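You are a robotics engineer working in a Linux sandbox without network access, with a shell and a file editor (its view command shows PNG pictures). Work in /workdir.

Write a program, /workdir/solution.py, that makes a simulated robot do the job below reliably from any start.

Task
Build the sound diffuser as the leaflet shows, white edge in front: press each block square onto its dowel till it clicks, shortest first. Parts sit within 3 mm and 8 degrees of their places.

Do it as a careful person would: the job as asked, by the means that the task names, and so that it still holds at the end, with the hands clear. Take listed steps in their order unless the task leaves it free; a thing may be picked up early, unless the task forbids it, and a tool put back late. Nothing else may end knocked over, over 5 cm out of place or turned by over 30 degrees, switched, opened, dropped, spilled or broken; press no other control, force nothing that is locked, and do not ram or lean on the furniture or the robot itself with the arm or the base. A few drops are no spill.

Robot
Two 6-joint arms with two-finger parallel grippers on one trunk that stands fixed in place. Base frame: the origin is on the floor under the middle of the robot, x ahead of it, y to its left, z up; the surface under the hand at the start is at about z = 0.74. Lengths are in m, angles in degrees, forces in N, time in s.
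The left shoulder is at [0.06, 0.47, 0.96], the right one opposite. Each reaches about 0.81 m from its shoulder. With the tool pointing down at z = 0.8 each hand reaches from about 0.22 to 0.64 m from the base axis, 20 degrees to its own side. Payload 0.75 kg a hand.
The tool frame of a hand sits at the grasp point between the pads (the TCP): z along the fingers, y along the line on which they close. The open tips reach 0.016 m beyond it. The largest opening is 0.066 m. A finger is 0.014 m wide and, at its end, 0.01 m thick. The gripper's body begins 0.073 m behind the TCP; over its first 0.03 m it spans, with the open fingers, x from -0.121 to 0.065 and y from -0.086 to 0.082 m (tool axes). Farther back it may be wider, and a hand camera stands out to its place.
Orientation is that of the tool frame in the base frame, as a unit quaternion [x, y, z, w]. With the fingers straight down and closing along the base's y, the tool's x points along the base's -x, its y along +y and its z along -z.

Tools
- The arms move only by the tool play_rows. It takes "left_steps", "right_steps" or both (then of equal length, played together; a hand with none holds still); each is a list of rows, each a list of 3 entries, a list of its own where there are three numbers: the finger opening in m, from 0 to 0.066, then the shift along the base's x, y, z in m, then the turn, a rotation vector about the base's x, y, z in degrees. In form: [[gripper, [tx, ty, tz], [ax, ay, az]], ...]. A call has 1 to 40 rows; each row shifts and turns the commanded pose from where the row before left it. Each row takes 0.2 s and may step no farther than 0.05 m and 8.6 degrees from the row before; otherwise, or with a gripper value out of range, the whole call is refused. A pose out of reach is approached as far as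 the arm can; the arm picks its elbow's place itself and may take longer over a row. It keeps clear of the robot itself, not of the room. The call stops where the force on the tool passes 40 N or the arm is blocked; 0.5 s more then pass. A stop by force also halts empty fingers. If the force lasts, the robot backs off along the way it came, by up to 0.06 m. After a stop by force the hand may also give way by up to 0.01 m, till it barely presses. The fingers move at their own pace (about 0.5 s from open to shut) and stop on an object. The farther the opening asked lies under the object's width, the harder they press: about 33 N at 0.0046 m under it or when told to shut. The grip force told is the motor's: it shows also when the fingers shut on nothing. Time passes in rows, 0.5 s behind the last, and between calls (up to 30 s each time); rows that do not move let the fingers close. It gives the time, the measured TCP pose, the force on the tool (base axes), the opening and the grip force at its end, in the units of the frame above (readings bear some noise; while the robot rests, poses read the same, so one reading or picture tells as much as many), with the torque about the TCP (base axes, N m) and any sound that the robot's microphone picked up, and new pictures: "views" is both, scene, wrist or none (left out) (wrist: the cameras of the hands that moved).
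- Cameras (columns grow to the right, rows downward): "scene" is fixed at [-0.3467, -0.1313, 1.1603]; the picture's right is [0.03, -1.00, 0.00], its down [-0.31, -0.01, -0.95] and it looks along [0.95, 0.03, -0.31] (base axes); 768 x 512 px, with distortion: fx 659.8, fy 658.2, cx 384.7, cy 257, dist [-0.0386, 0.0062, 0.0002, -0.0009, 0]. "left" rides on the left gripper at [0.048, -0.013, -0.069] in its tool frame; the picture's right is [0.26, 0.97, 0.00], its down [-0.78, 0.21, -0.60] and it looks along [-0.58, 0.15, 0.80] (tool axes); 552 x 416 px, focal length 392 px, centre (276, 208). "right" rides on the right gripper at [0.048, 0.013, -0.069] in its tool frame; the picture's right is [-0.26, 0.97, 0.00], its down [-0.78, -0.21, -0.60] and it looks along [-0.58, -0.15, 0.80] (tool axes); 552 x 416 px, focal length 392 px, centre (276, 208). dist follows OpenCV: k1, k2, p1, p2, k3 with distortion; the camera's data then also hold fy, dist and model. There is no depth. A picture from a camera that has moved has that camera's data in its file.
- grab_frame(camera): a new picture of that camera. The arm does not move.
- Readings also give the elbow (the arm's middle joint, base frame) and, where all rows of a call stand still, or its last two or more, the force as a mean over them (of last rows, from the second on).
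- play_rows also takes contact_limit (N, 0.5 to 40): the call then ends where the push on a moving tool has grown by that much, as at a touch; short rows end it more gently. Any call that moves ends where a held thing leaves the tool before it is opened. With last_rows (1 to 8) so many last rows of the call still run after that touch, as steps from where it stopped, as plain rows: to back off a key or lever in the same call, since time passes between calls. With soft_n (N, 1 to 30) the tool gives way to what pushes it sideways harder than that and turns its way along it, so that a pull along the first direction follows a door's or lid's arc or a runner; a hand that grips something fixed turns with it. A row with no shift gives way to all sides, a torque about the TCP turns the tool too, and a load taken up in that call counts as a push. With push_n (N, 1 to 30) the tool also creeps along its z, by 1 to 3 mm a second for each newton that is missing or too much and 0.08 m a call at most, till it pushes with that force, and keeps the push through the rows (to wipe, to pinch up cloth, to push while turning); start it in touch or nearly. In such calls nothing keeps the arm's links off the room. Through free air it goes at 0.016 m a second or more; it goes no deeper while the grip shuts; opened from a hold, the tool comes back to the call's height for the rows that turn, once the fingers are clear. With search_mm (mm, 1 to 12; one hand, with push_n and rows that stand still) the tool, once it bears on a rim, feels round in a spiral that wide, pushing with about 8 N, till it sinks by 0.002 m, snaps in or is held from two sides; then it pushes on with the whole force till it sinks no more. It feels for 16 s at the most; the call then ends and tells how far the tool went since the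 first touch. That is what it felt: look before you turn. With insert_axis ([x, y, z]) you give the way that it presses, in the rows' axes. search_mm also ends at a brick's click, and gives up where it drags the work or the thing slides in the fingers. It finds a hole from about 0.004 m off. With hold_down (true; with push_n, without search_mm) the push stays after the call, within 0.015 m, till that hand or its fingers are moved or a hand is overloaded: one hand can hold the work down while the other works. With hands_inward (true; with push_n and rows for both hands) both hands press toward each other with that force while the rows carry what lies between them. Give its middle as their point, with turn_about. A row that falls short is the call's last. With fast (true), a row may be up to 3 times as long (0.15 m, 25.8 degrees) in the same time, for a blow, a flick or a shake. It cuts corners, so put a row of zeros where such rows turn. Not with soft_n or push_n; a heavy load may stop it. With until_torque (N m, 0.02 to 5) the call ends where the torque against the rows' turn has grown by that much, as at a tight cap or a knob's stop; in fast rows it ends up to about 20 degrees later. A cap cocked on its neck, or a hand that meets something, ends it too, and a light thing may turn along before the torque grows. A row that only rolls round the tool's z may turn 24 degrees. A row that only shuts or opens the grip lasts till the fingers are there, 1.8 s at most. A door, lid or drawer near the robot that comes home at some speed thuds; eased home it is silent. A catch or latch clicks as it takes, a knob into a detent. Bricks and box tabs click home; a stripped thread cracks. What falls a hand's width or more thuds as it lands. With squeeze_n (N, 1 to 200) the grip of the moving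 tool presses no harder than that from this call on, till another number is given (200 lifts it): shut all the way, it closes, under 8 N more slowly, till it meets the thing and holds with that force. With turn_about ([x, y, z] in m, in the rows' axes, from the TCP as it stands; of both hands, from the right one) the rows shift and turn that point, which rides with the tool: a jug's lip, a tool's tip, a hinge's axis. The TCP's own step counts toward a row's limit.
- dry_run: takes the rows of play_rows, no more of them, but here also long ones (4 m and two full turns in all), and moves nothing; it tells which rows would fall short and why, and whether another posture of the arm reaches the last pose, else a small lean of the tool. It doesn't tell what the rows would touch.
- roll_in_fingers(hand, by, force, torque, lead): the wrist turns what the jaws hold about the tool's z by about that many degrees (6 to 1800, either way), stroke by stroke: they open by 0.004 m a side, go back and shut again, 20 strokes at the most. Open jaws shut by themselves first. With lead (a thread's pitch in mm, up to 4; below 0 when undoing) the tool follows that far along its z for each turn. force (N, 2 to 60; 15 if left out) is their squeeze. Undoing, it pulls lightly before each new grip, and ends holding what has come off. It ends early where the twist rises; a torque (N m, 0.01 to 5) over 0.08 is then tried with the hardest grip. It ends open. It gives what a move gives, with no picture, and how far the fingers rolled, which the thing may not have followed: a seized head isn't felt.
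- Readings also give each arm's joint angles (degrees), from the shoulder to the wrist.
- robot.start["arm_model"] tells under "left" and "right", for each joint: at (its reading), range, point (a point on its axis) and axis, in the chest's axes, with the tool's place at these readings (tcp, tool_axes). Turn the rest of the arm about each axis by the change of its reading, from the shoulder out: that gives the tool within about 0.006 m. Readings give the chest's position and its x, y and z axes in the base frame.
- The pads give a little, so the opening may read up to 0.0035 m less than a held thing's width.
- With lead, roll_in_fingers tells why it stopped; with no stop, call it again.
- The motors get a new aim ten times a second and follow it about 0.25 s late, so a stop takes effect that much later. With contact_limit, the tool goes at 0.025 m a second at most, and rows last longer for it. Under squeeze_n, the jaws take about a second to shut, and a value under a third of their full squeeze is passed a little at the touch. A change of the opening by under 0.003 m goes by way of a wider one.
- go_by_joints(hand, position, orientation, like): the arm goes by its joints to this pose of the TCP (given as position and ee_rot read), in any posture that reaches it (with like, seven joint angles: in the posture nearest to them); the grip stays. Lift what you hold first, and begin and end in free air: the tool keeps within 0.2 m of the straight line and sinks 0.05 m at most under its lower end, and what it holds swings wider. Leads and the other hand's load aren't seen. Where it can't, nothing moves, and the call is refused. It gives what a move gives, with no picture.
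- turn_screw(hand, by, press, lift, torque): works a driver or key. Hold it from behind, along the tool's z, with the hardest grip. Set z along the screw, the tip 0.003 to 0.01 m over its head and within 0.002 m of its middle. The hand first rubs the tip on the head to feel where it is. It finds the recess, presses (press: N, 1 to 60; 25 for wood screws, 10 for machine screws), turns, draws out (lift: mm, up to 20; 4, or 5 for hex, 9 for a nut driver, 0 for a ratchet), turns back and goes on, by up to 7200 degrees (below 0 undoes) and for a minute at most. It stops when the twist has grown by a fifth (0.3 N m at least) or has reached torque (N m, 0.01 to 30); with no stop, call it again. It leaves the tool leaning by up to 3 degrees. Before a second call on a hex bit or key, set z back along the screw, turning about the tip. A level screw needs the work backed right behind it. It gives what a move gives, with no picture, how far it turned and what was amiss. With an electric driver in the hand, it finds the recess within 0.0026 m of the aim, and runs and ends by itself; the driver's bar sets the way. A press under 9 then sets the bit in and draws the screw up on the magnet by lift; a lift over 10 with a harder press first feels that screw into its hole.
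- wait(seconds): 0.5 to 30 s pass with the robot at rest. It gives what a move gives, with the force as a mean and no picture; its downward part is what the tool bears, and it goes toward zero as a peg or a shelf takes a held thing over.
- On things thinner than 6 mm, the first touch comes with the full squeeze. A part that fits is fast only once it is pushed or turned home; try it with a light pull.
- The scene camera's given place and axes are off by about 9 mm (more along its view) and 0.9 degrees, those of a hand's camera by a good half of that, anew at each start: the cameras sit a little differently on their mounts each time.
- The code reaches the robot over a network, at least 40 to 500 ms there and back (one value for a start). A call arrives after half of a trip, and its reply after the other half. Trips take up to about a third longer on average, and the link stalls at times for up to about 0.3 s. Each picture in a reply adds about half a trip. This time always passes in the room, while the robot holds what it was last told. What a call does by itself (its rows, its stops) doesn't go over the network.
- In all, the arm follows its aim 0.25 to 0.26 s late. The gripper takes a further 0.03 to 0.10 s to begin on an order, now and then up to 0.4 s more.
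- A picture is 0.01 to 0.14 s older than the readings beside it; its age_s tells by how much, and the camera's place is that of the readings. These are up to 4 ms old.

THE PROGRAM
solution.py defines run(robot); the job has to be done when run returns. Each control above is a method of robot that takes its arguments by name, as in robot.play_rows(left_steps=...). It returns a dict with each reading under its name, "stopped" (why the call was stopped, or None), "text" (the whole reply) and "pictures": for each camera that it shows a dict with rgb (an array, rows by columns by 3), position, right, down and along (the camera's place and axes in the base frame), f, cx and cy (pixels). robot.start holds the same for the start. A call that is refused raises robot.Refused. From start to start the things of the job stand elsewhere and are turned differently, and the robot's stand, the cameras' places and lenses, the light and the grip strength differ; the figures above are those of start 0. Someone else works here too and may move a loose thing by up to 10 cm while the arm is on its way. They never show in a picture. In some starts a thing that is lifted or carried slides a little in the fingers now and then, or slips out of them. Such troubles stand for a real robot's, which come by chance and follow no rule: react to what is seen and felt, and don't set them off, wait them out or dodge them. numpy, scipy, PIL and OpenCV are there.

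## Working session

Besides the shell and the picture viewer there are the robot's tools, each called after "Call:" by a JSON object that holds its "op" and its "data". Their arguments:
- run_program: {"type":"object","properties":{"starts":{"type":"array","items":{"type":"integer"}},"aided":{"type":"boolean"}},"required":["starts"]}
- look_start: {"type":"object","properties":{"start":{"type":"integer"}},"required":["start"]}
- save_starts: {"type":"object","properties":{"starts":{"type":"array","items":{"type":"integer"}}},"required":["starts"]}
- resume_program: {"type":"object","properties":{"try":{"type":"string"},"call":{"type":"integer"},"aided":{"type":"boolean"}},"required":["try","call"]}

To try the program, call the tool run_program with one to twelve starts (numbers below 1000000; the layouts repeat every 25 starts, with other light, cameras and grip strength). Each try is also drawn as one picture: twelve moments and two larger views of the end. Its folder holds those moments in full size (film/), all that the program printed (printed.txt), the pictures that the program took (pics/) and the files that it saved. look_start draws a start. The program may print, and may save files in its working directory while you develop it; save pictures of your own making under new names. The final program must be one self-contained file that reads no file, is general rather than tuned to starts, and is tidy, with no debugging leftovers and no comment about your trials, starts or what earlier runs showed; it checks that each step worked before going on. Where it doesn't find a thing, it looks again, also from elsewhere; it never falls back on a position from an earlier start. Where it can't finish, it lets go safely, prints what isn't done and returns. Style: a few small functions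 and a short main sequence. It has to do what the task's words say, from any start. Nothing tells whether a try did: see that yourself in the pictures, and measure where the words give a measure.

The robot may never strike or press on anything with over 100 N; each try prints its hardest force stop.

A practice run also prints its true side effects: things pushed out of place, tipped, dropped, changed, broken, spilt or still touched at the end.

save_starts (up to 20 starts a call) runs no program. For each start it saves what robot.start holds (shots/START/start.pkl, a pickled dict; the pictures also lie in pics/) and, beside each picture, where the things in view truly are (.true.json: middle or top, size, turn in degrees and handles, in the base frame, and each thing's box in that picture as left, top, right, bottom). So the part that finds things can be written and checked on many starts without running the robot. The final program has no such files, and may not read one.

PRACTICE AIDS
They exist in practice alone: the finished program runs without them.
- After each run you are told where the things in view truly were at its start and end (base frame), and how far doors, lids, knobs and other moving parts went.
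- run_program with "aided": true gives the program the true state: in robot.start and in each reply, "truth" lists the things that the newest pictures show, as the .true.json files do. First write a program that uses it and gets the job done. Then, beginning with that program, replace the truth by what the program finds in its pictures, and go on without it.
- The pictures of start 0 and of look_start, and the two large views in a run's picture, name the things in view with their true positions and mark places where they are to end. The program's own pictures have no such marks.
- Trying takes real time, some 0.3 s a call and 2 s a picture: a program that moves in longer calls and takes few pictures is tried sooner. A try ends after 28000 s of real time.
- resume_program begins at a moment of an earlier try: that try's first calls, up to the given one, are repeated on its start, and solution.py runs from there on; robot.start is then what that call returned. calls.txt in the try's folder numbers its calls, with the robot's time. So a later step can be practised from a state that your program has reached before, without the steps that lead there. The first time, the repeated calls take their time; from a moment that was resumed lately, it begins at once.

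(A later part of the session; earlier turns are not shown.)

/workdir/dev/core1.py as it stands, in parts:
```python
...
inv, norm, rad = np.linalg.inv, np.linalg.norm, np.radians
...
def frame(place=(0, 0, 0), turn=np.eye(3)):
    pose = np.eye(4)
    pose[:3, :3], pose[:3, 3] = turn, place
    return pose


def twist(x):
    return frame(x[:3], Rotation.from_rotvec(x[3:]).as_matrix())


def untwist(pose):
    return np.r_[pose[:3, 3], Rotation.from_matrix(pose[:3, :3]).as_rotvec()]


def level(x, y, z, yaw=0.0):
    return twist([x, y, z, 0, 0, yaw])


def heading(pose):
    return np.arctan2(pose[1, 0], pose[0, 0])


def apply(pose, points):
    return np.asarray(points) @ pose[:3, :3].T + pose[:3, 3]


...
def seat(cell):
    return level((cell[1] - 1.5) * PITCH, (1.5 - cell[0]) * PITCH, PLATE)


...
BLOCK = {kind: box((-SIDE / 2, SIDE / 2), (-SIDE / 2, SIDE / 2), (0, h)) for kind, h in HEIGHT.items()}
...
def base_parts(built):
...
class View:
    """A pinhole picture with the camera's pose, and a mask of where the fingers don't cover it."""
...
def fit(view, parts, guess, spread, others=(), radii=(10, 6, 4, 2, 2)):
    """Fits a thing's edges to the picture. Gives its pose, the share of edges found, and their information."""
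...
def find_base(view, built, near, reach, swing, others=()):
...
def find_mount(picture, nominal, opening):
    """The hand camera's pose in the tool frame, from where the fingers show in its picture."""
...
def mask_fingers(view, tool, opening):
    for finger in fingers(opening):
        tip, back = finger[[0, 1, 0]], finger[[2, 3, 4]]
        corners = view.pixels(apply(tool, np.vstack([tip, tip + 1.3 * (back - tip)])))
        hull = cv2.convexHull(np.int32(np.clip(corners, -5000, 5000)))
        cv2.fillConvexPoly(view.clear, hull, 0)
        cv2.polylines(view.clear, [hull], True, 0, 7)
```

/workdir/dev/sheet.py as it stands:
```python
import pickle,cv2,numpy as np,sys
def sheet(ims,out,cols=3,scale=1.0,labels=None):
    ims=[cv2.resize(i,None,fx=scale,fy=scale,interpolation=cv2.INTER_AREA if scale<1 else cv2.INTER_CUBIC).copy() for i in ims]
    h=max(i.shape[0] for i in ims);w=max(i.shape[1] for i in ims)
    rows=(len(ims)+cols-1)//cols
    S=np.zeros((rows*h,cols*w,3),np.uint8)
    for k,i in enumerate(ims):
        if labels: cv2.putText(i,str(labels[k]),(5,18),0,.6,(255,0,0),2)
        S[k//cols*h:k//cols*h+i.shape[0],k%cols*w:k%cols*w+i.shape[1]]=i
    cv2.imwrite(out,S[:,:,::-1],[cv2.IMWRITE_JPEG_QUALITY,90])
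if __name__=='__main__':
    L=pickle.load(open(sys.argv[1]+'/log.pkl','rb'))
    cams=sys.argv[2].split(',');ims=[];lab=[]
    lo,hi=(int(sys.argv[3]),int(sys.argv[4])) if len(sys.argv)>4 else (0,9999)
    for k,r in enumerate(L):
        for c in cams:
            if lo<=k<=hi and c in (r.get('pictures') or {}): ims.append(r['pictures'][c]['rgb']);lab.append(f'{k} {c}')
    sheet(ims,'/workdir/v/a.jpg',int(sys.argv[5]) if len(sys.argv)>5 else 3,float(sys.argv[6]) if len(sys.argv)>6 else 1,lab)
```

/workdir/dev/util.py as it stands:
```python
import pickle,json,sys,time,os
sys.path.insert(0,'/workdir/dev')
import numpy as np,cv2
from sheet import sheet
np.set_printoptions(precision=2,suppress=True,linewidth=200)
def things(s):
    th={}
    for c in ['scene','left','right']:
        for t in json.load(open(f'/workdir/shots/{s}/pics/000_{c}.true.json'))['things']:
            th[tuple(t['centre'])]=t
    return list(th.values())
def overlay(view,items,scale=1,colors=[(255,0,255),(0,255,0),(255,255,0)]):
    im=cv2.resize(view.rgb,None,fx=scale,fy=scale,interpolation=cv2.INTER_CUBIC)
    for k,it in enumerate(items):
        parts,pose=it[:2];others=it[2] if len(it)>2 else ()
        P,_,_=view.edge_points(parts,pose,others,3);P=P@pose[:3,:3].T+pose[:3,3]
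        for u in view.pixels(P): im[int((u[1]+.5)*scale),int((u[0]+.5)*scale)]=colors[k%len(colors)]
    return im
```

```bash
cd /workdir/dev; cat > arm1.py <<'E'
from core1 import *
TABLE, TRAY = 0.74, 0.749
JOINTS = [0, 1, 3, 4, 5, 6]
PLAY = rad([0.18, 0.62, 0.42, 0.08, 0.12, 0.25])
ERROR_SPREAD = np.r_[rad([1, 0.8, 0.8, 2, 1.5, 2.5]), [0.001] * 3, [0.005] * 3]
OPEN = 0.066


def gap(goal, pose):
    """The shift and the turn, in base axes, that lead from a pose to a goal."""
    return np.r_[goal[:3, 3] - pose[:3, 3], Rotation.from_matrix(goal[:3, :3] @ pose[:3, :3].T).as_rotvec()]


def hand_pose(place, bearing, lean=0.0):
    """Fingers down, the camera looking along the bearing, the tips leant that way too."""
    return frame(place, Rotation.from_euler("ZY", [bearing, np.pi - lean]).as_matrix())


def raised(pose, by):
    return level(0, 0, by) @ pose


class Arm:
    """One arm, moved and read in true poses: its joints' offsets and its camera's mount are measured."""

    def __init__(self, robot, side):
        self.robot, self.side, self.reply = robot, side, robot.start
        model, chest = robot.start["arm_model"][side], np.array(robot.start["chest position"])
        self.zero, self.points = rad(model["at"])[JOINTS], np.array(model["point"])[JOINTS] + chest
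        self.axes = np.array(model["axis"])[JOINTS]
        self.axes /= norm(self.axes, axis=1)[:, None]
        self.home = frame(model["tcp"] + chest, Rotation.from_matrix(np.transpose(model["tool_axes"])).as_matrix())
        self.errors, self.slack, self.grip = np.zeros(12), np.zeros(6), OPEN
        self.angles = self.read_angles()
        picture = robot.start["pictures"][side]
        self.mount, _ = find_mount(picture, inv(self.tool()) @ View(picture).pose, self.opening())
        self.log = []

    def forward(self, angles):
        """The tool's pose at these joint angles, and its Jacobian."""
        pose, axes, points = np.eye(4), [], []
        for turn, point, axis in zip(Rotation.from_rotvec(self.axes * (angles - self.zero)[:, None]).as_matrix(),
                                     self.points, self.axes):
            axes.append(pose[:3, :3] @ axis)
            points.append(apply(pose, point))
            pose = pose @ frame(point - turn @ point, turn)
        pose = pose @ self.home
        return pose, np.hstack([np.cross(axes, pose[:3, 3] - np.array(points)), axes]).T

    def inverse(self, goal, angles):
        for _ in range(40):
            pose, jacobian = self.forward(angles)
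            step = np.linalg.solve(jacobian.T @ jacobian + 1e-5 * np.eye(6), jacobian.T @ gap(goal, pose))
            angles = angles + step / max(1, abs(step).max() / 0.3)
            if abs(step).max() < 1e-5:
                break
        return angles

    def read_angles(self):
        read = frame(self.reading("position"), Rotation.from_quat(self.reading("ee_rot")).as_matrix())
        return self.inverse(read, rad(self.reading("joint angles"))[JOINTS])

    def reading(self, name):
        return self.reply[f"{self.side}_{name}"]

    def opening(self):
        return self.reading("gripper_width")

    def tool(self, angles=None, errors=None):
        angles, errors = self.angles if angles is None else angles, self.errors if errors is None else errors
        return self.forward(angles + errors[:6])[0] @ twist(errors[6:])

    def angles_for(self, goal, near):
        return self.inverse(goal @ inv(twist(self.errors[6:])), near + self.errors[:6]) - self.errors[:6]

    def play(self, steps, **options):
        rows = [[self.grip, list(step[:3]), list(np.degrees(step[3:]))] for step in steps]
        self.reply = self.robot.play_rows(**{f"{self.side}_steps": rows}, **options)
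        self.angles = self.read_angles()
        self.log.append(dict(reply=self.reply, angles=self.angles, errors=self.errors, mount=self.mount, side=self.side))
        return self.reply

    def move(self, goal, pace=0.035, rest=1, **options):
        """A straight move. Each joint is first led across the play that its friction leaves."""
        start, end = self.angles, self.angles_for(goal, self.angles)
        way = gap(goal, self.tool())
        count = int(np.ceil(max(norm(way[:3]) / pace, norm(way[3:]) / rad(7), 1)))
        jacobians = [self.forward(angles)[1] for angles in (start, end)]
        lead = []
        slack = self.slack
        for jacobian in jacobians:
            motion = np.linalg.solve(jacobian.T @ jacobian + 1e-5 * np.eye(6), jacobian.T @ way)
            slack = np.where(abs(motion) > rad(0.03), np.sign(motion) * PLAY, slack)
            lead.append(slack)
        aims = [self.forward(angles)[0] for angles in (start + self.slack, start + lead[0], end + lead[1])]
        steps = [gap(aims[1], aims[0])] + [gap(aims[2], aims[1]) / count] * count + [np.zeros(6)] * rest
        self.play(steps, **options)
        self.slack = np.clip(end + lead[1] - self.angles, -PLAY, PLAY)
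        self.miss = gap(goal, self.tool())
        return self.reply

    def view(self):
        picture = (self.reply.get("pictures") or {}).get(self.side)
        if picture is None:
            self.play([np.zeros(6)], views="wrist")
            picture = self.reply["pictures"][self.side]
        view = View(picture, self.tool() @ self.mount)
        mask_fingers(view, self.tool(), self.opening())
        return view


def calibrate(arm, sightings, target):
    """Fits the arm's errors to sightings (joint angles, pose in the tool frame, information) of one level thing."""
    floor = np.diag(np.square([0.0005] * 3 + [0.003] * 3))
    weights = [np.linalg.cholesky(inv(inv(info + np.eye(6)) + floor)).T for _, _, info in sightings]
    spread = np.r_[ERROR_SPREAD, 0.05, 0.05, 0.0005, 0.2]

    def misfit(x):
        back = inv(target @ level(*(x * spread)[12:]))
        return np.concatenate([x] + [weight @ untwist(back @ arm.tool(angles, (x * spread)[:12]) @ seen)
                                     for (angles, seen, _), weight in zip(sightings, weights)])

    x = least_squares(misfit, np.r_[arm.errors / ERROR_SPREAD, np.zeros(4)], loss="soft_l1", f_scale=2).x * spread
    arm.errors = x[:12]
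    return target @ level(*x[12:])
E
cd ..; cat > solution.py <<'E'
import sys,os
sys.path.insert(0,'/workdir/dev')
from util import *
from arm1 import *
N=[0]
def snap(v,items,name):
    N[0]+=1;cv2.imwrite(f'o{N[0]:03d}_{name}.jpg',overlay(v,items)[:,:,::-1])
def pe(e): return f'{e[:3]*1000} {np.degrees(e[3:])}'
def st(a,tag): print(tag,'t',a.reply['t'],'miss',pe(a.miss),'F',a.reading('ft_force'),'w',a.opening(),a.reading('finger_force'),a.reply['stopped'])
def run(robot):
    R=Arm(robot,'right');Lf=Arm(robot,'left')
    tr=robot.start['truth'];b=[t for t in tr if 'base' in t['name']][0]
    base=level(*b['centre'][:2],TABLE,rad(b['yaw']));true=base.copy()
    Lf.move(hand_pose([.3,.35,1.0],0))
    S=[]
    for x,y,z,yw,ln in[(0,-.14,.16,0,0),(.06,-.2,.10,20,20),(-.07,-.12,.13,-30,-5),(0,-.06,.11,0,-10),(0,-.12,.07,0,15)]:
        R.move(base@hand_pose([x,y,z],rad(90+yw),rad(ln)),views='wrist');st(R,'look')
        v=R.view();T,q,info=find_base(v,{},base,.04,9);S.append((R.angles,inv(R.tool())@T,info))
        base=calibrate(R,S,base);print('q',q,'base',pe(untwist(inv(true)@base)),np.degrees(R.errors[:6]))
    built={}
    shorts=sorted([t for t in tr if 'short' in t['name']],key=lambda t:t['centre'][1])
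    for n,(t,cell,lean) in enumerate(zip(shorts,[(0,2),(1,0),(3,1)],[25,10,0])):
        lean=rad(lean);blk=base@inv(true)@level(*t['centre'][:2],TRAY,rad(t['yaw']));parts=[(BLOCK['s'],np.eye(4))]
        g=hand_pose([0,0,.025-.011],rad(90),lean)@level(0,0,-.008)
        R.grip=.058
        R.move(raised(R.tool(),.03))
        R.move(blk@level(0,-.04,.06)@g,views='wrist');v=R.view()
        T,q,info=fit(v,parts,blk,[.005,.005,.002,.01,.01,.1]);print('block q',q,pe(untwist(inv(blk)@T)));snap(v,[(parts,T)],'blk');blk=level(*T[:3,3],heading(T))
        R.move(raised(blk@g,.035));st(R,'above')
        R.move(raised(blk@g,.022));st(R,'above')
        R.move(blk@g,pace=.01);st(R,'at')
        R.grip=0;R.play([np.zeros(6)]*3);st(R,'grip');held=inv(R.tool())@blk
        R.move(raised(R.tool(),.06),views='wrist');st(R,'lift');v=R.view()
        T,q,info=fit(v,parts,R.tool()@held,[.003]*3+[.05]*3,radii=(24,16,10,6,4,2,2));print('held q',q,pe(untwist(inv(R.tool()@held)@T)));snap(v,[(parts,T)],'held');held=inv(R.tool())@T
        goal=base@seat(cell)@inv(held)
        R.move(base@level(0,-.14,.07)@inv(held),views='wrist');v=R.view()
        T,q,info=fit(v,parts,R.tool()@held,[.003]*3+[.05]*3);print('held q',q,pe(untwist(inv(R.tool()@held)@T)));held=inv(R.tool())@T
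        B,q,info=fit(v,base_parts(built),base,[.003]*3+[.02]*3,[(BLOCK['s'],T)]);print('base q',q,pe(untwist(inv(base)@B)));snap(v,[(parts,T),(base_parts(built),B,[(BLOCK['s'],T)])],'base')
        goal=B@seat(cell)@inv(held)
        R.move(raised(goal,.05));st(R,'h50')
        for z in(.035,.025,.018):
            R.move(raised(goal,z),pace=.01,views='wrist');st(R,'h')
        v=R.view();T=R.tool()@held;B2,q,info=fit(v,base_parts(built),B,[.003]*3+[.02]*3,[(BLOCK['s'],T)]);print('base q',q,pe(untwist(inv(B)@B2)),'rel',pe(untwist(inv(B2@seat(cell))@T)));snap(v,[(parts,T),(base_parts(built),B2,[(BLOCK['s'],T)])],'base')
        if n==0:
            for z in(.012,.008,.004,0,-.004):
                R.move(raised(goal,z),pace=.005);st(R,'down');print(R.reply['text'].split('chest axes')[1][60:])
            for i in range(4):
                R.play([np.r_[0,0,-.005,0,0,0]]);R.miss=gap(goal,R.tool());st(R,'push');print(R.reply['text'].split('chest axes')[1][60:],[k for k in R.reply if 'left' not in k and 'right' not in k])
        else:
            R.play([np.zeros(6)]*3,push_n=20,insert_axis=[0,0,-1],**(dict(search_mm=3) if n==1 else {}));R.miss=gap(goal,R.tool());st(R,'push');print(R.reply['text'].split('chest axes')[1][60:],[k for k in R.reply if 'left' not in k and 'right' not in k])
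        R.grip=.046;R.play([np.zeros(6)]*3);R.miss=gap(goal,R.tool());st(R,'open')
        R.move(raised(R.tool(),.05));built[cell]=np.eye(4)
        R.grip=OPEN;R.move(base@hand_pose([0,-.12,.13],rad(90)),views='wrist');v=R.view()
        B,q,info=fit(v,base_parts(built),base,[.003]*3+[.02]*3);T,q2,_=fit(v,parts,B@seat(cell),[.003]*3+[.05]*3);print('after',q,q2,pe(untwist(inv(base)@B)),'blk',pe(untwist(inv(B@seat(cell))@T)));snap(v,[(base_parts(built),B)],'after')
    pickle.dump(R.log,open('log.pkl','wb'))
    print('\n'*30)
E
```

```text
(no output)
```

Call:
{"op": "run_program", "data": {"starts": [10], "aided": true}}

```text
start 10: the program ran to its end; ended at 130 s after 62 calls; force stops 2, the hardest at 40 N; side effects: none; picture: runs/007_start10/film.png
truly, at the start (base frame, m): diffuser base middle [0.555, -0.228, 0.761], turned -47.0 degrees; low block middle [0.337, 0.059, 0.774], turned -45.0 degrees; short block middle [0.288, 0.011, 0.761], turned -45.0 degrees; tall block middle [0.386, 0.108, 0.786], turned -45.0 degrees; short block middle [0.337, -0.038, 0.761], turned -45.0 degrees; long block middle [0.435, 0.157, 0.799], turned -45.0 degrees; low block middle [0.386, 0.011, 0.774], turned -45.0 degrees; long block middle [0.484, 0.108, 0.799], turned -45.0 degrees; short block middle [0.386, -0.087, 0.761], turned -45.0 degrees; tall block middle [0.435, 0.059, 0.786], turned -45.0 degrees; long block middle [0.532, 0.059, 0.799], turned -45.0 degrees; tall block middle [0.484, 0.011, 0.786], turned -45.0 degrees; tall block middle [0.532, -0.038, 0.786], turned -45.0 degrees; low block middle [0.435, -0.038, 0.774], turned -45.0 degrees; short block middle [0.435, -0.136, 0.761], turned -45.0 degrees; low block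 middle [0.484, -0.087, 0.774], turned -45.0 degrees
truly, at the end (base frame, m): diffuser base middle [0.562, -0.231, 0.761], turned -49.0 degrees; low block middle [0.335, 0.066, 0.774], turned -46.0 degrees; short block middle [0.286, 0.016, 0.761], turned -46.0 degrees; tall block middle [0.385, 0.113, 0.786], turned -46.0 degrees; short block middle [0.503, -0.255, 0.782], turned -49.0 degrees; long block middle [0.435, 0.161, 0.799], turned -46.0 degrees; low block middle [0.383, 0.015, 0.774], turned -46.0 degrees; long block middle [0.483, 0.111, 0.799], turned -46.0 degrees; short block middle [0.431, -0.106, 0.761], turned -47.0 degrees; tall block middle [0.433, 0.063, 0.786], turned -46.0 degrees; long block middle [0.531, 0.061, 0.799], turned -46.0 degrees; tall block middle [0.481, 0.014, 0.786], turned -46.0 degrees; tall block middle [0.53, -0.036, 0.786], turned -45.0 degrees; low block middle [0.431, -0.034, 0.774], turned -46.0 degrees; short block middle [0.621, -0.207, 0.781], turned -49.0 degrees; low block middle [0.48, -0.084, 0.774], turned -46.0 degrees
0.76  3.66 -0.82] [-0.11  0.25 -0.52] F [-6.2, -3.4, -0.5] w 0.0 24.9 None
h t 73.7 miss [-2.54 -0.12 -4.07] [-0.03  0.71  0.25] F [-2.3, -2.9, 0.8] w 0.0 25.0 None
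h t 75.3 miss [ 0.39 -0.48  1.57] [-0.02 -0.28  0.62] F [-2.3, -0.5, 1.6] w 0.0 24.8 None
h t 76.7 miss [ 1.4  -0.71  0.58] [ 0.11 -0.32 -0.22] F [0.4, 0.2, 2.1] w 0.0 25.2 None
base q 0.8362339 [-0.32 -0.11 -4.49] [-2.07  0.24  0.62] rel [-1.24 -0.95 22.4 ] [ 1.76 -0.1  -0.41]
push t 96.6 miss [ 0.76  3.05 23.34] [-0.28 -0.43 -1.1 ] F [-12.0, -4.5, 10.8] w 0.0 24.6 None

stops so far: 2, the hardest at 40 N ['stopped', 'text', 't', 'chest position', 'chest axes', 'stops so far', 'truth', 'pictures']
open t 98.1 miss [-5.53  7.96 22.7 ] [ 0.03  0.12 -0.31] F [-7.1, -3.3, 8.8] w 0.0454 0.0 None
after 0.74660254 0.16656895 [6.63 2.65 0.4 ] [-0.14 -0.09 -2.4 ] blk [ 0.03 -0.86 -0.07] [ 1.59 -0.47 -0.76]
block q 0.5368162 [-2.7   2.6  -1.97] [-0.11  0.03 -0.16]
above t 107.8 miss [1.36 4.05 2.13] [ 0.35 -0.09  0.49] F [-4.8, -5.8, 1.1] w 0.0577 0.1 None
above t 109.1 miss [-0.8  -1.19  0.55] [-0.35  0.12  0.11] F [-4.2, -5.4, 1.8] w 0.0577 0.2 None
at t 110.7 miss [-0.35 -0.06  0.16] [-0.11  0.07 -0.3 ] F [0.7, -0.1, 2.2] w 0.0577 0.0 None
grip t 112.3 miss [-0.35 -0.06  0.16] [-0.11  0.07 -0.3 ] F [-0.9, -0.8, 3.6] w 0.0373 33.2 None
lift t 113.8 miss [-1.27 -2.58  2.57] [ 0.16 -0.26  0.14] F [-0.2, -0.6, -3.3] w 0.0373 32.9 None
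held q 0.88194025 [-0.   -1.71  1.44] [0.97 0.7  1.14]
held q 0.8953951 [ 0.2  -0.27  0.02] [-2.46 -0.96 -0.48]
base q 0.7475114 [ 6.95  3.31 -0.23] [-0.05 -0.22 -2.56]
h50 t 118.7 miss [ 0.84 -0.23 -4.13] [-0.07  0.28 -0.65] F [-6.9, -2.4, -0.4] w 0.0373 33.4 None
h t 120.2 miss [-0.25 -0.8  -1.81] [-0.03  0.06 -0.07] F [0.4, 0.3, 1.8] w 0.0373 33.3 None
h t 121.8 miss [-0.35 -0.74 -0.21] [ 0.14 -0.13 -0.2 ] F [0.6, 0.7, 2.1] w 0.0373 33.0 None
h t 123.2 miss [1.78 0.9  1.41] [-0.12 -0.1  -0.12] F [0.5, 0.9, 1.3] w 0.0373 33.2 None
base q 0.6749079 [-0.52  0.06  0.05] [0.2  0.23 0.23] rel [-0.35 -1.78 16.67] [-0.2  -0.07 -0.11]
push t 124.7 miss [-0.1  -0.1  -1.38] [-0.33  0.43 -0.05] F [1.6, 1.5, 2.9] w 0.0373 32.8 None
so far: 2, the hardest at 40 N ['stopped', 'text', 't', 'chest position', 'chest axes', 'stops so far', 'truth', 'pictures']
open t 126.2 miss [2.29 1.12 1.63] [-0.08 -0.33 -0.05] F [-2.0, -0.3, 1.3] w 0.0462 0.1 None
after 0.7189854 0.9787234 [6.43 2.31 0.15] [-0.18 -0.05 -2.41] blk [-0.03  1.59 -0.76] [-0.17 -0.04  0.22]
```

```bash
cd /workdir; ls; ls runs; cat runs/007_start10/printed.txt | head -90; cat runs/007_start10/calls.txt | tail -60
```

```text
dev
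pics
runs
shots
solution.py
start0
v
003_start8
004_start10
005_start10
005_start13
005_start2
006_start3
006_start4
007_start10
look t 7.2 miss [5.81 0.92 2.3 ] [-0.67 -1.12 -0.18] F [-1.2, -1.0, 0.5] w 0.0659 0.2 None
q 0.8570722 base [10.47 -2.43 -0.  ] [ 0.    0.   -2.94] [ 0.06 -0.04 -0.02 -1.18  0.06 -0.18]
look t 9.9 miss [2.08 0.89 1.58] [-0.19 -1.    0.1 ] F [0.4, 0.4, 3.0] w 0.0659 0.0 None
q 0.7260631 base [ 4.9  -2.15 -0.07] [ 0.    0.   -0.44] [-0.04 -0.2   0.08 -1.17 -0.04 -2.78]
look t 13.8 miss [-0.82  3.78  5.62] [ 1.23 -0.32 -0.11] F [-5.5, -2.4, -0.2] w 0.0659 0.0 None
q 0.939094 base [ 5.69 -1.73 -0.15] [ 0.    0.   -0.68] [ 0.   -0.15  0.05 -1.17 -0.04 -2.5 ]
look t 16.7 miss [3.12 1.2  8.67] [ 0.16 -1.24  0.44] F [-7.9, -2.9, 0.1] w 0.0659 0.0 None
q 0.8223469 base [ 5.39 -1.11 -0.25] [ 0.    0.   -0.42] [-0.   -0.03 -0.16 -1.16  0.09 -2.75]
look t 19.5 miss [2.03 1.83 3.64] [ 0.17 -0.73 -0.05] F [4.9, 2.3, -2.9] w 0.0659 0.1 None
q 0.82361305 base [ 5.13 -1.54 -0.31] [ 0.    0.   -0.38] [-0.   -0.   -0.14 -1.15  0.1  -2.8 ]
block q 0.9122445 [-0.53  2.98 -1.61] [-0.07  0.05 -0.22]
above t 25.3 miss [-0.18  2.46  5.22] [ 0.41 -0.35  0.63] F [-4.3, -3.3, 1.0] w 0.0581 0.0 None
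above t 26.6 miss [1.78 1.86 4.33] [ 0.43 -0.47  0.6 ] F [1.0, 0.5, 2.4] w 0.0581 0.1 None
at t 28.1 miss [ 2.24 -1.5   0.99] [-0.1  -0.46 -0.67] F [-5.8, -3.7, 5.5] w 0.0581 0.0 None
grip t 29.6 miss [ 2.24 -1.5   0.99] [-0.1  -0.46 -0.67] F [-3.5, -3.1, 5.4] w 0.0372 33.0 None
lift t 31.1 miss [2.76 1.5  3.46] [ 0.42 -0.69  0.03] F [0.5, -1.0, -3.1] w 0.0372 33.4 None
held q 0.94804925 [ 1.01 -0.51  1.48] [-0.24  0.42  0.09]
held q 0.98190045 [-0.06 -0.11  0.  ] [ 0.01 -0.09 -0.14]
base q 0.66426843 [-0.15 -0.9   0.14] [0.29 0.36 0.33]
h50 t 36.0 miss [5.06 3.96 4.81] [ 0.55  0.02 -0.13] F [-7.5, -3.8, 1.0] w 0.0372 33.4 None
h t 37.5 miss [-1.22 -0.55  0.94] [ 0.1  -0.   -0.36] F [-6.3, -3.2, 1.1] w 0.0372 32.6 None
h t 38.9 miss [-2.8  -0.4   0.54] [ 0.19  0.14 -0.45] F [1.1, 0.4, 2.4] w 0.0372 32.6 None
h t 40.3 miss [-0.17 -0.08  4.65] [-0.08 -0.25  0.16] F [1.5, -0.1, 5.9] w 0.0372 32.8 None
base q 0.93778664 [0.06 2.05 0.31] [-0.39 -0.38 -0.31] rel [-0.21 -2.02 13.3 ] [0.26 0.61 0.15]
down t 41.8 miss [-1.16 -0.62 -0.77] [-0.15  0.23  0.18] F [2.3, 0.8, 2.5] w 0.0372 33.3 None

down t 43.0 miss [-1.63 -1.69  1.74] [-0.43  0.63  0.13] F [3.7, 1.4, 3.2] w 0.0372 32.9 None

down t 44.4 miss [-1.44 -1.67  0.65] [-0.2   0.24 -0.22] F [-1.7, 0.6, 3.0] w 0.0372 33.0 None
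, 1.0]]
down t 45.7 miss [-0.43 -0.6   0.33] [-0.02  0.3  -0.08] F [8.7, 4.6, 5.8] w 0.0372 33.3 None

heard: snap
down t 47.0 miss [-0.43 -0.6  -3.57] [-0.02  0.3  -0.08] F [-1.8, 0.2, 8.0] w 0.0372 33.6 None
, 1.0]]
push t 47.9 miss [-0.73 -0.6   0.64] [-0.1   0.27 -0.21] F [-3.6, -0.7, 13.8] w 0.0372 33.4 None
, 1.0]] ['stopped', 'text', 't', 'chest position', 'chest axes', 'truth', 'pictures']
push t 48.8 miss [-0.92 -0.71  0.84] [-0.14  0.38 -0.2 ] F [-12.8, -5.4, 20.4] w 0.0372 32.7 None
 ['stopped', 'text', 't', 'chest position', 'chest axes', 'truth', 'pictures']
push t 49.6 miss [-0.92 -1.02  0.84] [-0.18  0.48 -0.19] F [-14.1, -6.4, 25.0] w 0.0372 33.5 None
 ['stopped', 'text', 't', 'chest position', 'chest axes', 'truth', 'pictures']
push t 50.5 miss [-1.11 -1.13  0.94] [-0.34  0.57 -0.24] F [-16.4, -8.4, 28.9] w 0.0372 33.1 None
 ['stopped', 'text', 't', 'chest position', 'chest axes', 'truth', 'pictures']
open t 51.5 miss [-2.8  -3.46  0.35] [-0.61  1.12 -0.51] F [0.6, -0.6, 2.1] w 0.0466 1.2 stopped in row 1 (right hand): the force on the tool passed its limit at 40 N (the readings are from after the stop); the commanded pose is now the measured one
after 0.8545505 0.95446944 [-0.05 -1.43  0.4 ] [-0.14  0.   -0.04] blk [ 0.51  2.77 -2.16] [ 0.24 -0.34  0.34]
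block q 0.5603318 [-1.36  1.84 -2.11] [-0.12 -0.02 -1.31]
above t 60.9 miss [0.32 1.65 2.4 ] [0.33 0.06 0.46] F [-3.3, -4.5, 1.3] w 0.0577 0.1 None
above t 62.2 miss [ 0.85  1.12 -1.37] [ 0.35 -0.31  0.32] F [-1.7, -1.4, 6.2] w 0.0577 0.0 None
at t 64.0 miss [ -4.96  -3.97 -23.5 ] [-1.12  1.35  0.12] F [0.0, 0.5, 3.4] w 0.0577 0.0 stopped in row 5 (right hand): the force on the tool passed its limit at 40 N (the readings are from after the stop); the commanded pose is now the measured one
grip t 65.7 miss [ -4.96  -3.97 -23.5 ] [-1.12  1.35  0.12] F [2.5, 2.7, 0.8] w 0.0 25.1 None
lift t 67.1 miss [-2.98 -2.02 -4.09] [0.26 0.15 0.29] F [-0.2, 0.8, -2.7] w 0.0 24.6 None
held q 0.23590165 [-1.23  0.05 -1.92] [-0.29 -0.64  1.66]
held q 0.07874558 [ 0.94 -0.29  0.46] [-2.08 -0.46  0.07]
base q 0.69366205 [ 0.56 -0.17  3.97] [ 3.   -0.02 -0.23]
h50 t 72.2 miss [ 0.76  3.66 -0.82] [-0.11  0.25 -0.52] F [-6.2, -3.4, -0.5] w 0.0 24.9 None
h t 73.7 miss [-2.54 -0.12 -4.07] [-0.03  0.71  0.25] F [-2.3, -2.9, 0.8] w 0.0 25.0 None
h t 75.3 miss [ 0.39 -0.48  1.57] [-0.02 -0.28  0.62] F [-2.3, -0.5, 1.6] w 0.0 24.8 None
h t 76.7 miss [ 1.4  -0.71  0.58] [ 0.11 -0.32 -0.22] F [0.4, 0.2, 2.1] w 0.0 25.2 None
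base q 0.8362339 [-0.32 -0.11 -4.49] [-2.07  0.24  0.62] rel [-1.24 -0.95 22.4 ] [ 1.76 -0.1  -0.41]
push t 96.6 miss [ 0.76  3.05 23.34] [-0.28 -0.43 -1.1 ] F [-12.0, -4.5, 10.8] w 0.0 24.6 None

stops so far: 2, the hardest at 40 N ['stopped', 'text', 't', 'chest position', 'chest axes', 'stops so far', 'truth', 'pictures']
open t 98.1 miss [-5.53  7.96 22.7 ] [ 0.03  0.12 -0.31] F [-7.1, -3.3, 8.8] w 0.0454 0.0 None
after 0.74660254 0.16656895 [6.63 2.65 0.4 ] [-0.14 -0.09 -2.4 ] blk [ 0.03 -0.86 -0.07] [ 1.59 -0.47 -0.76]
block q 0.5368162 [-2.7   2.6  -1.97] [-0.11  0.03 -0.16]
above t 107.8 miss [1.36 4.05 2.13] [ 0.35 -0.09  0.49] F [-4.8, -5.8, 1.1] w 0.0577 0.1 None
above t 109.1 miss [-0.8  -1.19  0.55] [-0.35  0.12  0.11] F [-4.2, -5.4, 1.8] w 0.0577 0.2 None
at t 110.7 miss [-0.35 -0.06  0.16] [-0.11  0.07 -0.3 ] F [0.7, -0.1, 2.2] w 0.0577 0.0 None
grip t 112.3 miss [-0.35 -0.06  0.16] [-0.11  0.07 -0.3 ] F [-0.9, -0.8, 3.6] w 0.0373 33.2 None
lift t 113.8 miss [-1.27 -2.58  2.57] [ 0.16 -0.26  0.14] F [-0.2, -0.6, -3.3] w 0.0373 32.9 None
held q 0.88194025 [-0.   -1.71  1.44] [0.97 0.7  1.14]
held q 0.8953951 [ 0.2  -0.27  0.02] [-2.46 -0.96 -0.48]
base q 0.7475114 [ 6.95  3.31 -0.23] [-0.05 -0.22 -2.56]
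h50 t 118.7 miss [ 0.84 -0.23 -4.13] [-0.07  0.28 -0.65] F [-6.9, -2.4, -0.4] w 0.0373 33.4 None
h t 120.2 miss [-0.25 -0.8  -1.81] [-0.03  0.06 -0.07] F [0.4, 0.3, 1.8] w 0.0373 33.3 None
h t 121.8 miss [-0.35 -0.74 -0.21] [ 0.14 -0.13 -0.2 ] F [0.6, 0.7, 2.1] w 0.0373 33.0 None
h t 123.2 miss [1.78 0.9  1.41] [-0.12 -0.1  -0.12] F [0.5, 0.9, 1.3] w 0.0373 33.2 None
base q 0.6749079 [-0.52  0.06  0.05] [0.2  0.23 0.23] rel [-0.35 -1.78 16.67] [-0.2  -0.07 -0.11]
push t 124.7 miss [-0.1  -0.1  -1.38] [-0.33  0.43 -0.05] F [1.6, 1.5, 2.9] w 0.0373 32.8 None
so far: 2, the hardest at 40 N ['stopped', 'text', 't', 'chest position', 'chest axes', 'stops so far', 'truth', 'pictures']
open t 126.2 miss [2.29 1.12 1.63] [-0.08 -0.33 -0.05] F [-2.0, -0.3, 1.3] w 0.0462 0.1 None
after 0.7189854 0.9787234 [6.43 2.31 0.15] [-0.18 -0.05 -2.41] blk [-0.03  1.59 -0.76] [-0.17 -0.04  0.22]








3 9.9 s play_rows
4 13.8 s play_rows
5 16.7 s play_rows
6 19.5 s play_rows
7 21.6 s play_rows
8 23.7 s play_rows
9 25.3 s play_rows
10 26.6 s play_rows
11 28.1 s play_rows
12 29.6 s play_rows
13 31.1 s play_rows
14 33.5 s play_rows
15 36.0 s play_rows
16 37.5 s play_rows
17 38.9 s play_rows
18 40.3 s play_rows
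19 41.8 s play_rows
20 43.0 s play_rows
21 44.4 s play_rows
22 45.7 s play_rows
23 47.0 s play_rows
24 47.9 s play_rows
25 48.8 s play_rows
26 49.6 s play_rows
27 50.5 s play_rows
28 51.5 s play_rows
29 53.0 s play_rows
30 55.3 s play_rows
31 56.8 s play_rows
32 59.3 s play_rows
33 60.9 s play_rows
34 62.2 s play_rows
35 64.0 s play_rows
36 65.7 s play_rows
37 67.1 s play_rows
38 70.0 s play_rows
39 72.2 s play_rows
40 73.7 s play_rows
41 75.3 s play_rows
42 76.7 s play_rows
43 96.6 s play_rows
44 98.1 s play_rows
45 99.6 s play_rows
46 101.7 s play_rows
47 103.2 s play_rows
48 106.1 s play_rows
49 107.8 s play_rows
50 109.1 s play_rows
51 110.7 s play_rows
52 112.3 s play_rows
53 113.8 s play_rows
54 116.8 s play_rows
55 118.7 s play_rows
56 120.2 s play_rows
57 121.8 s play_rows
58 123.2 s play_rows
59 124.7 s play_rows
60 126.2 s play_rows
61 127.7 s play_rows
62 129.3 s play_rows
```

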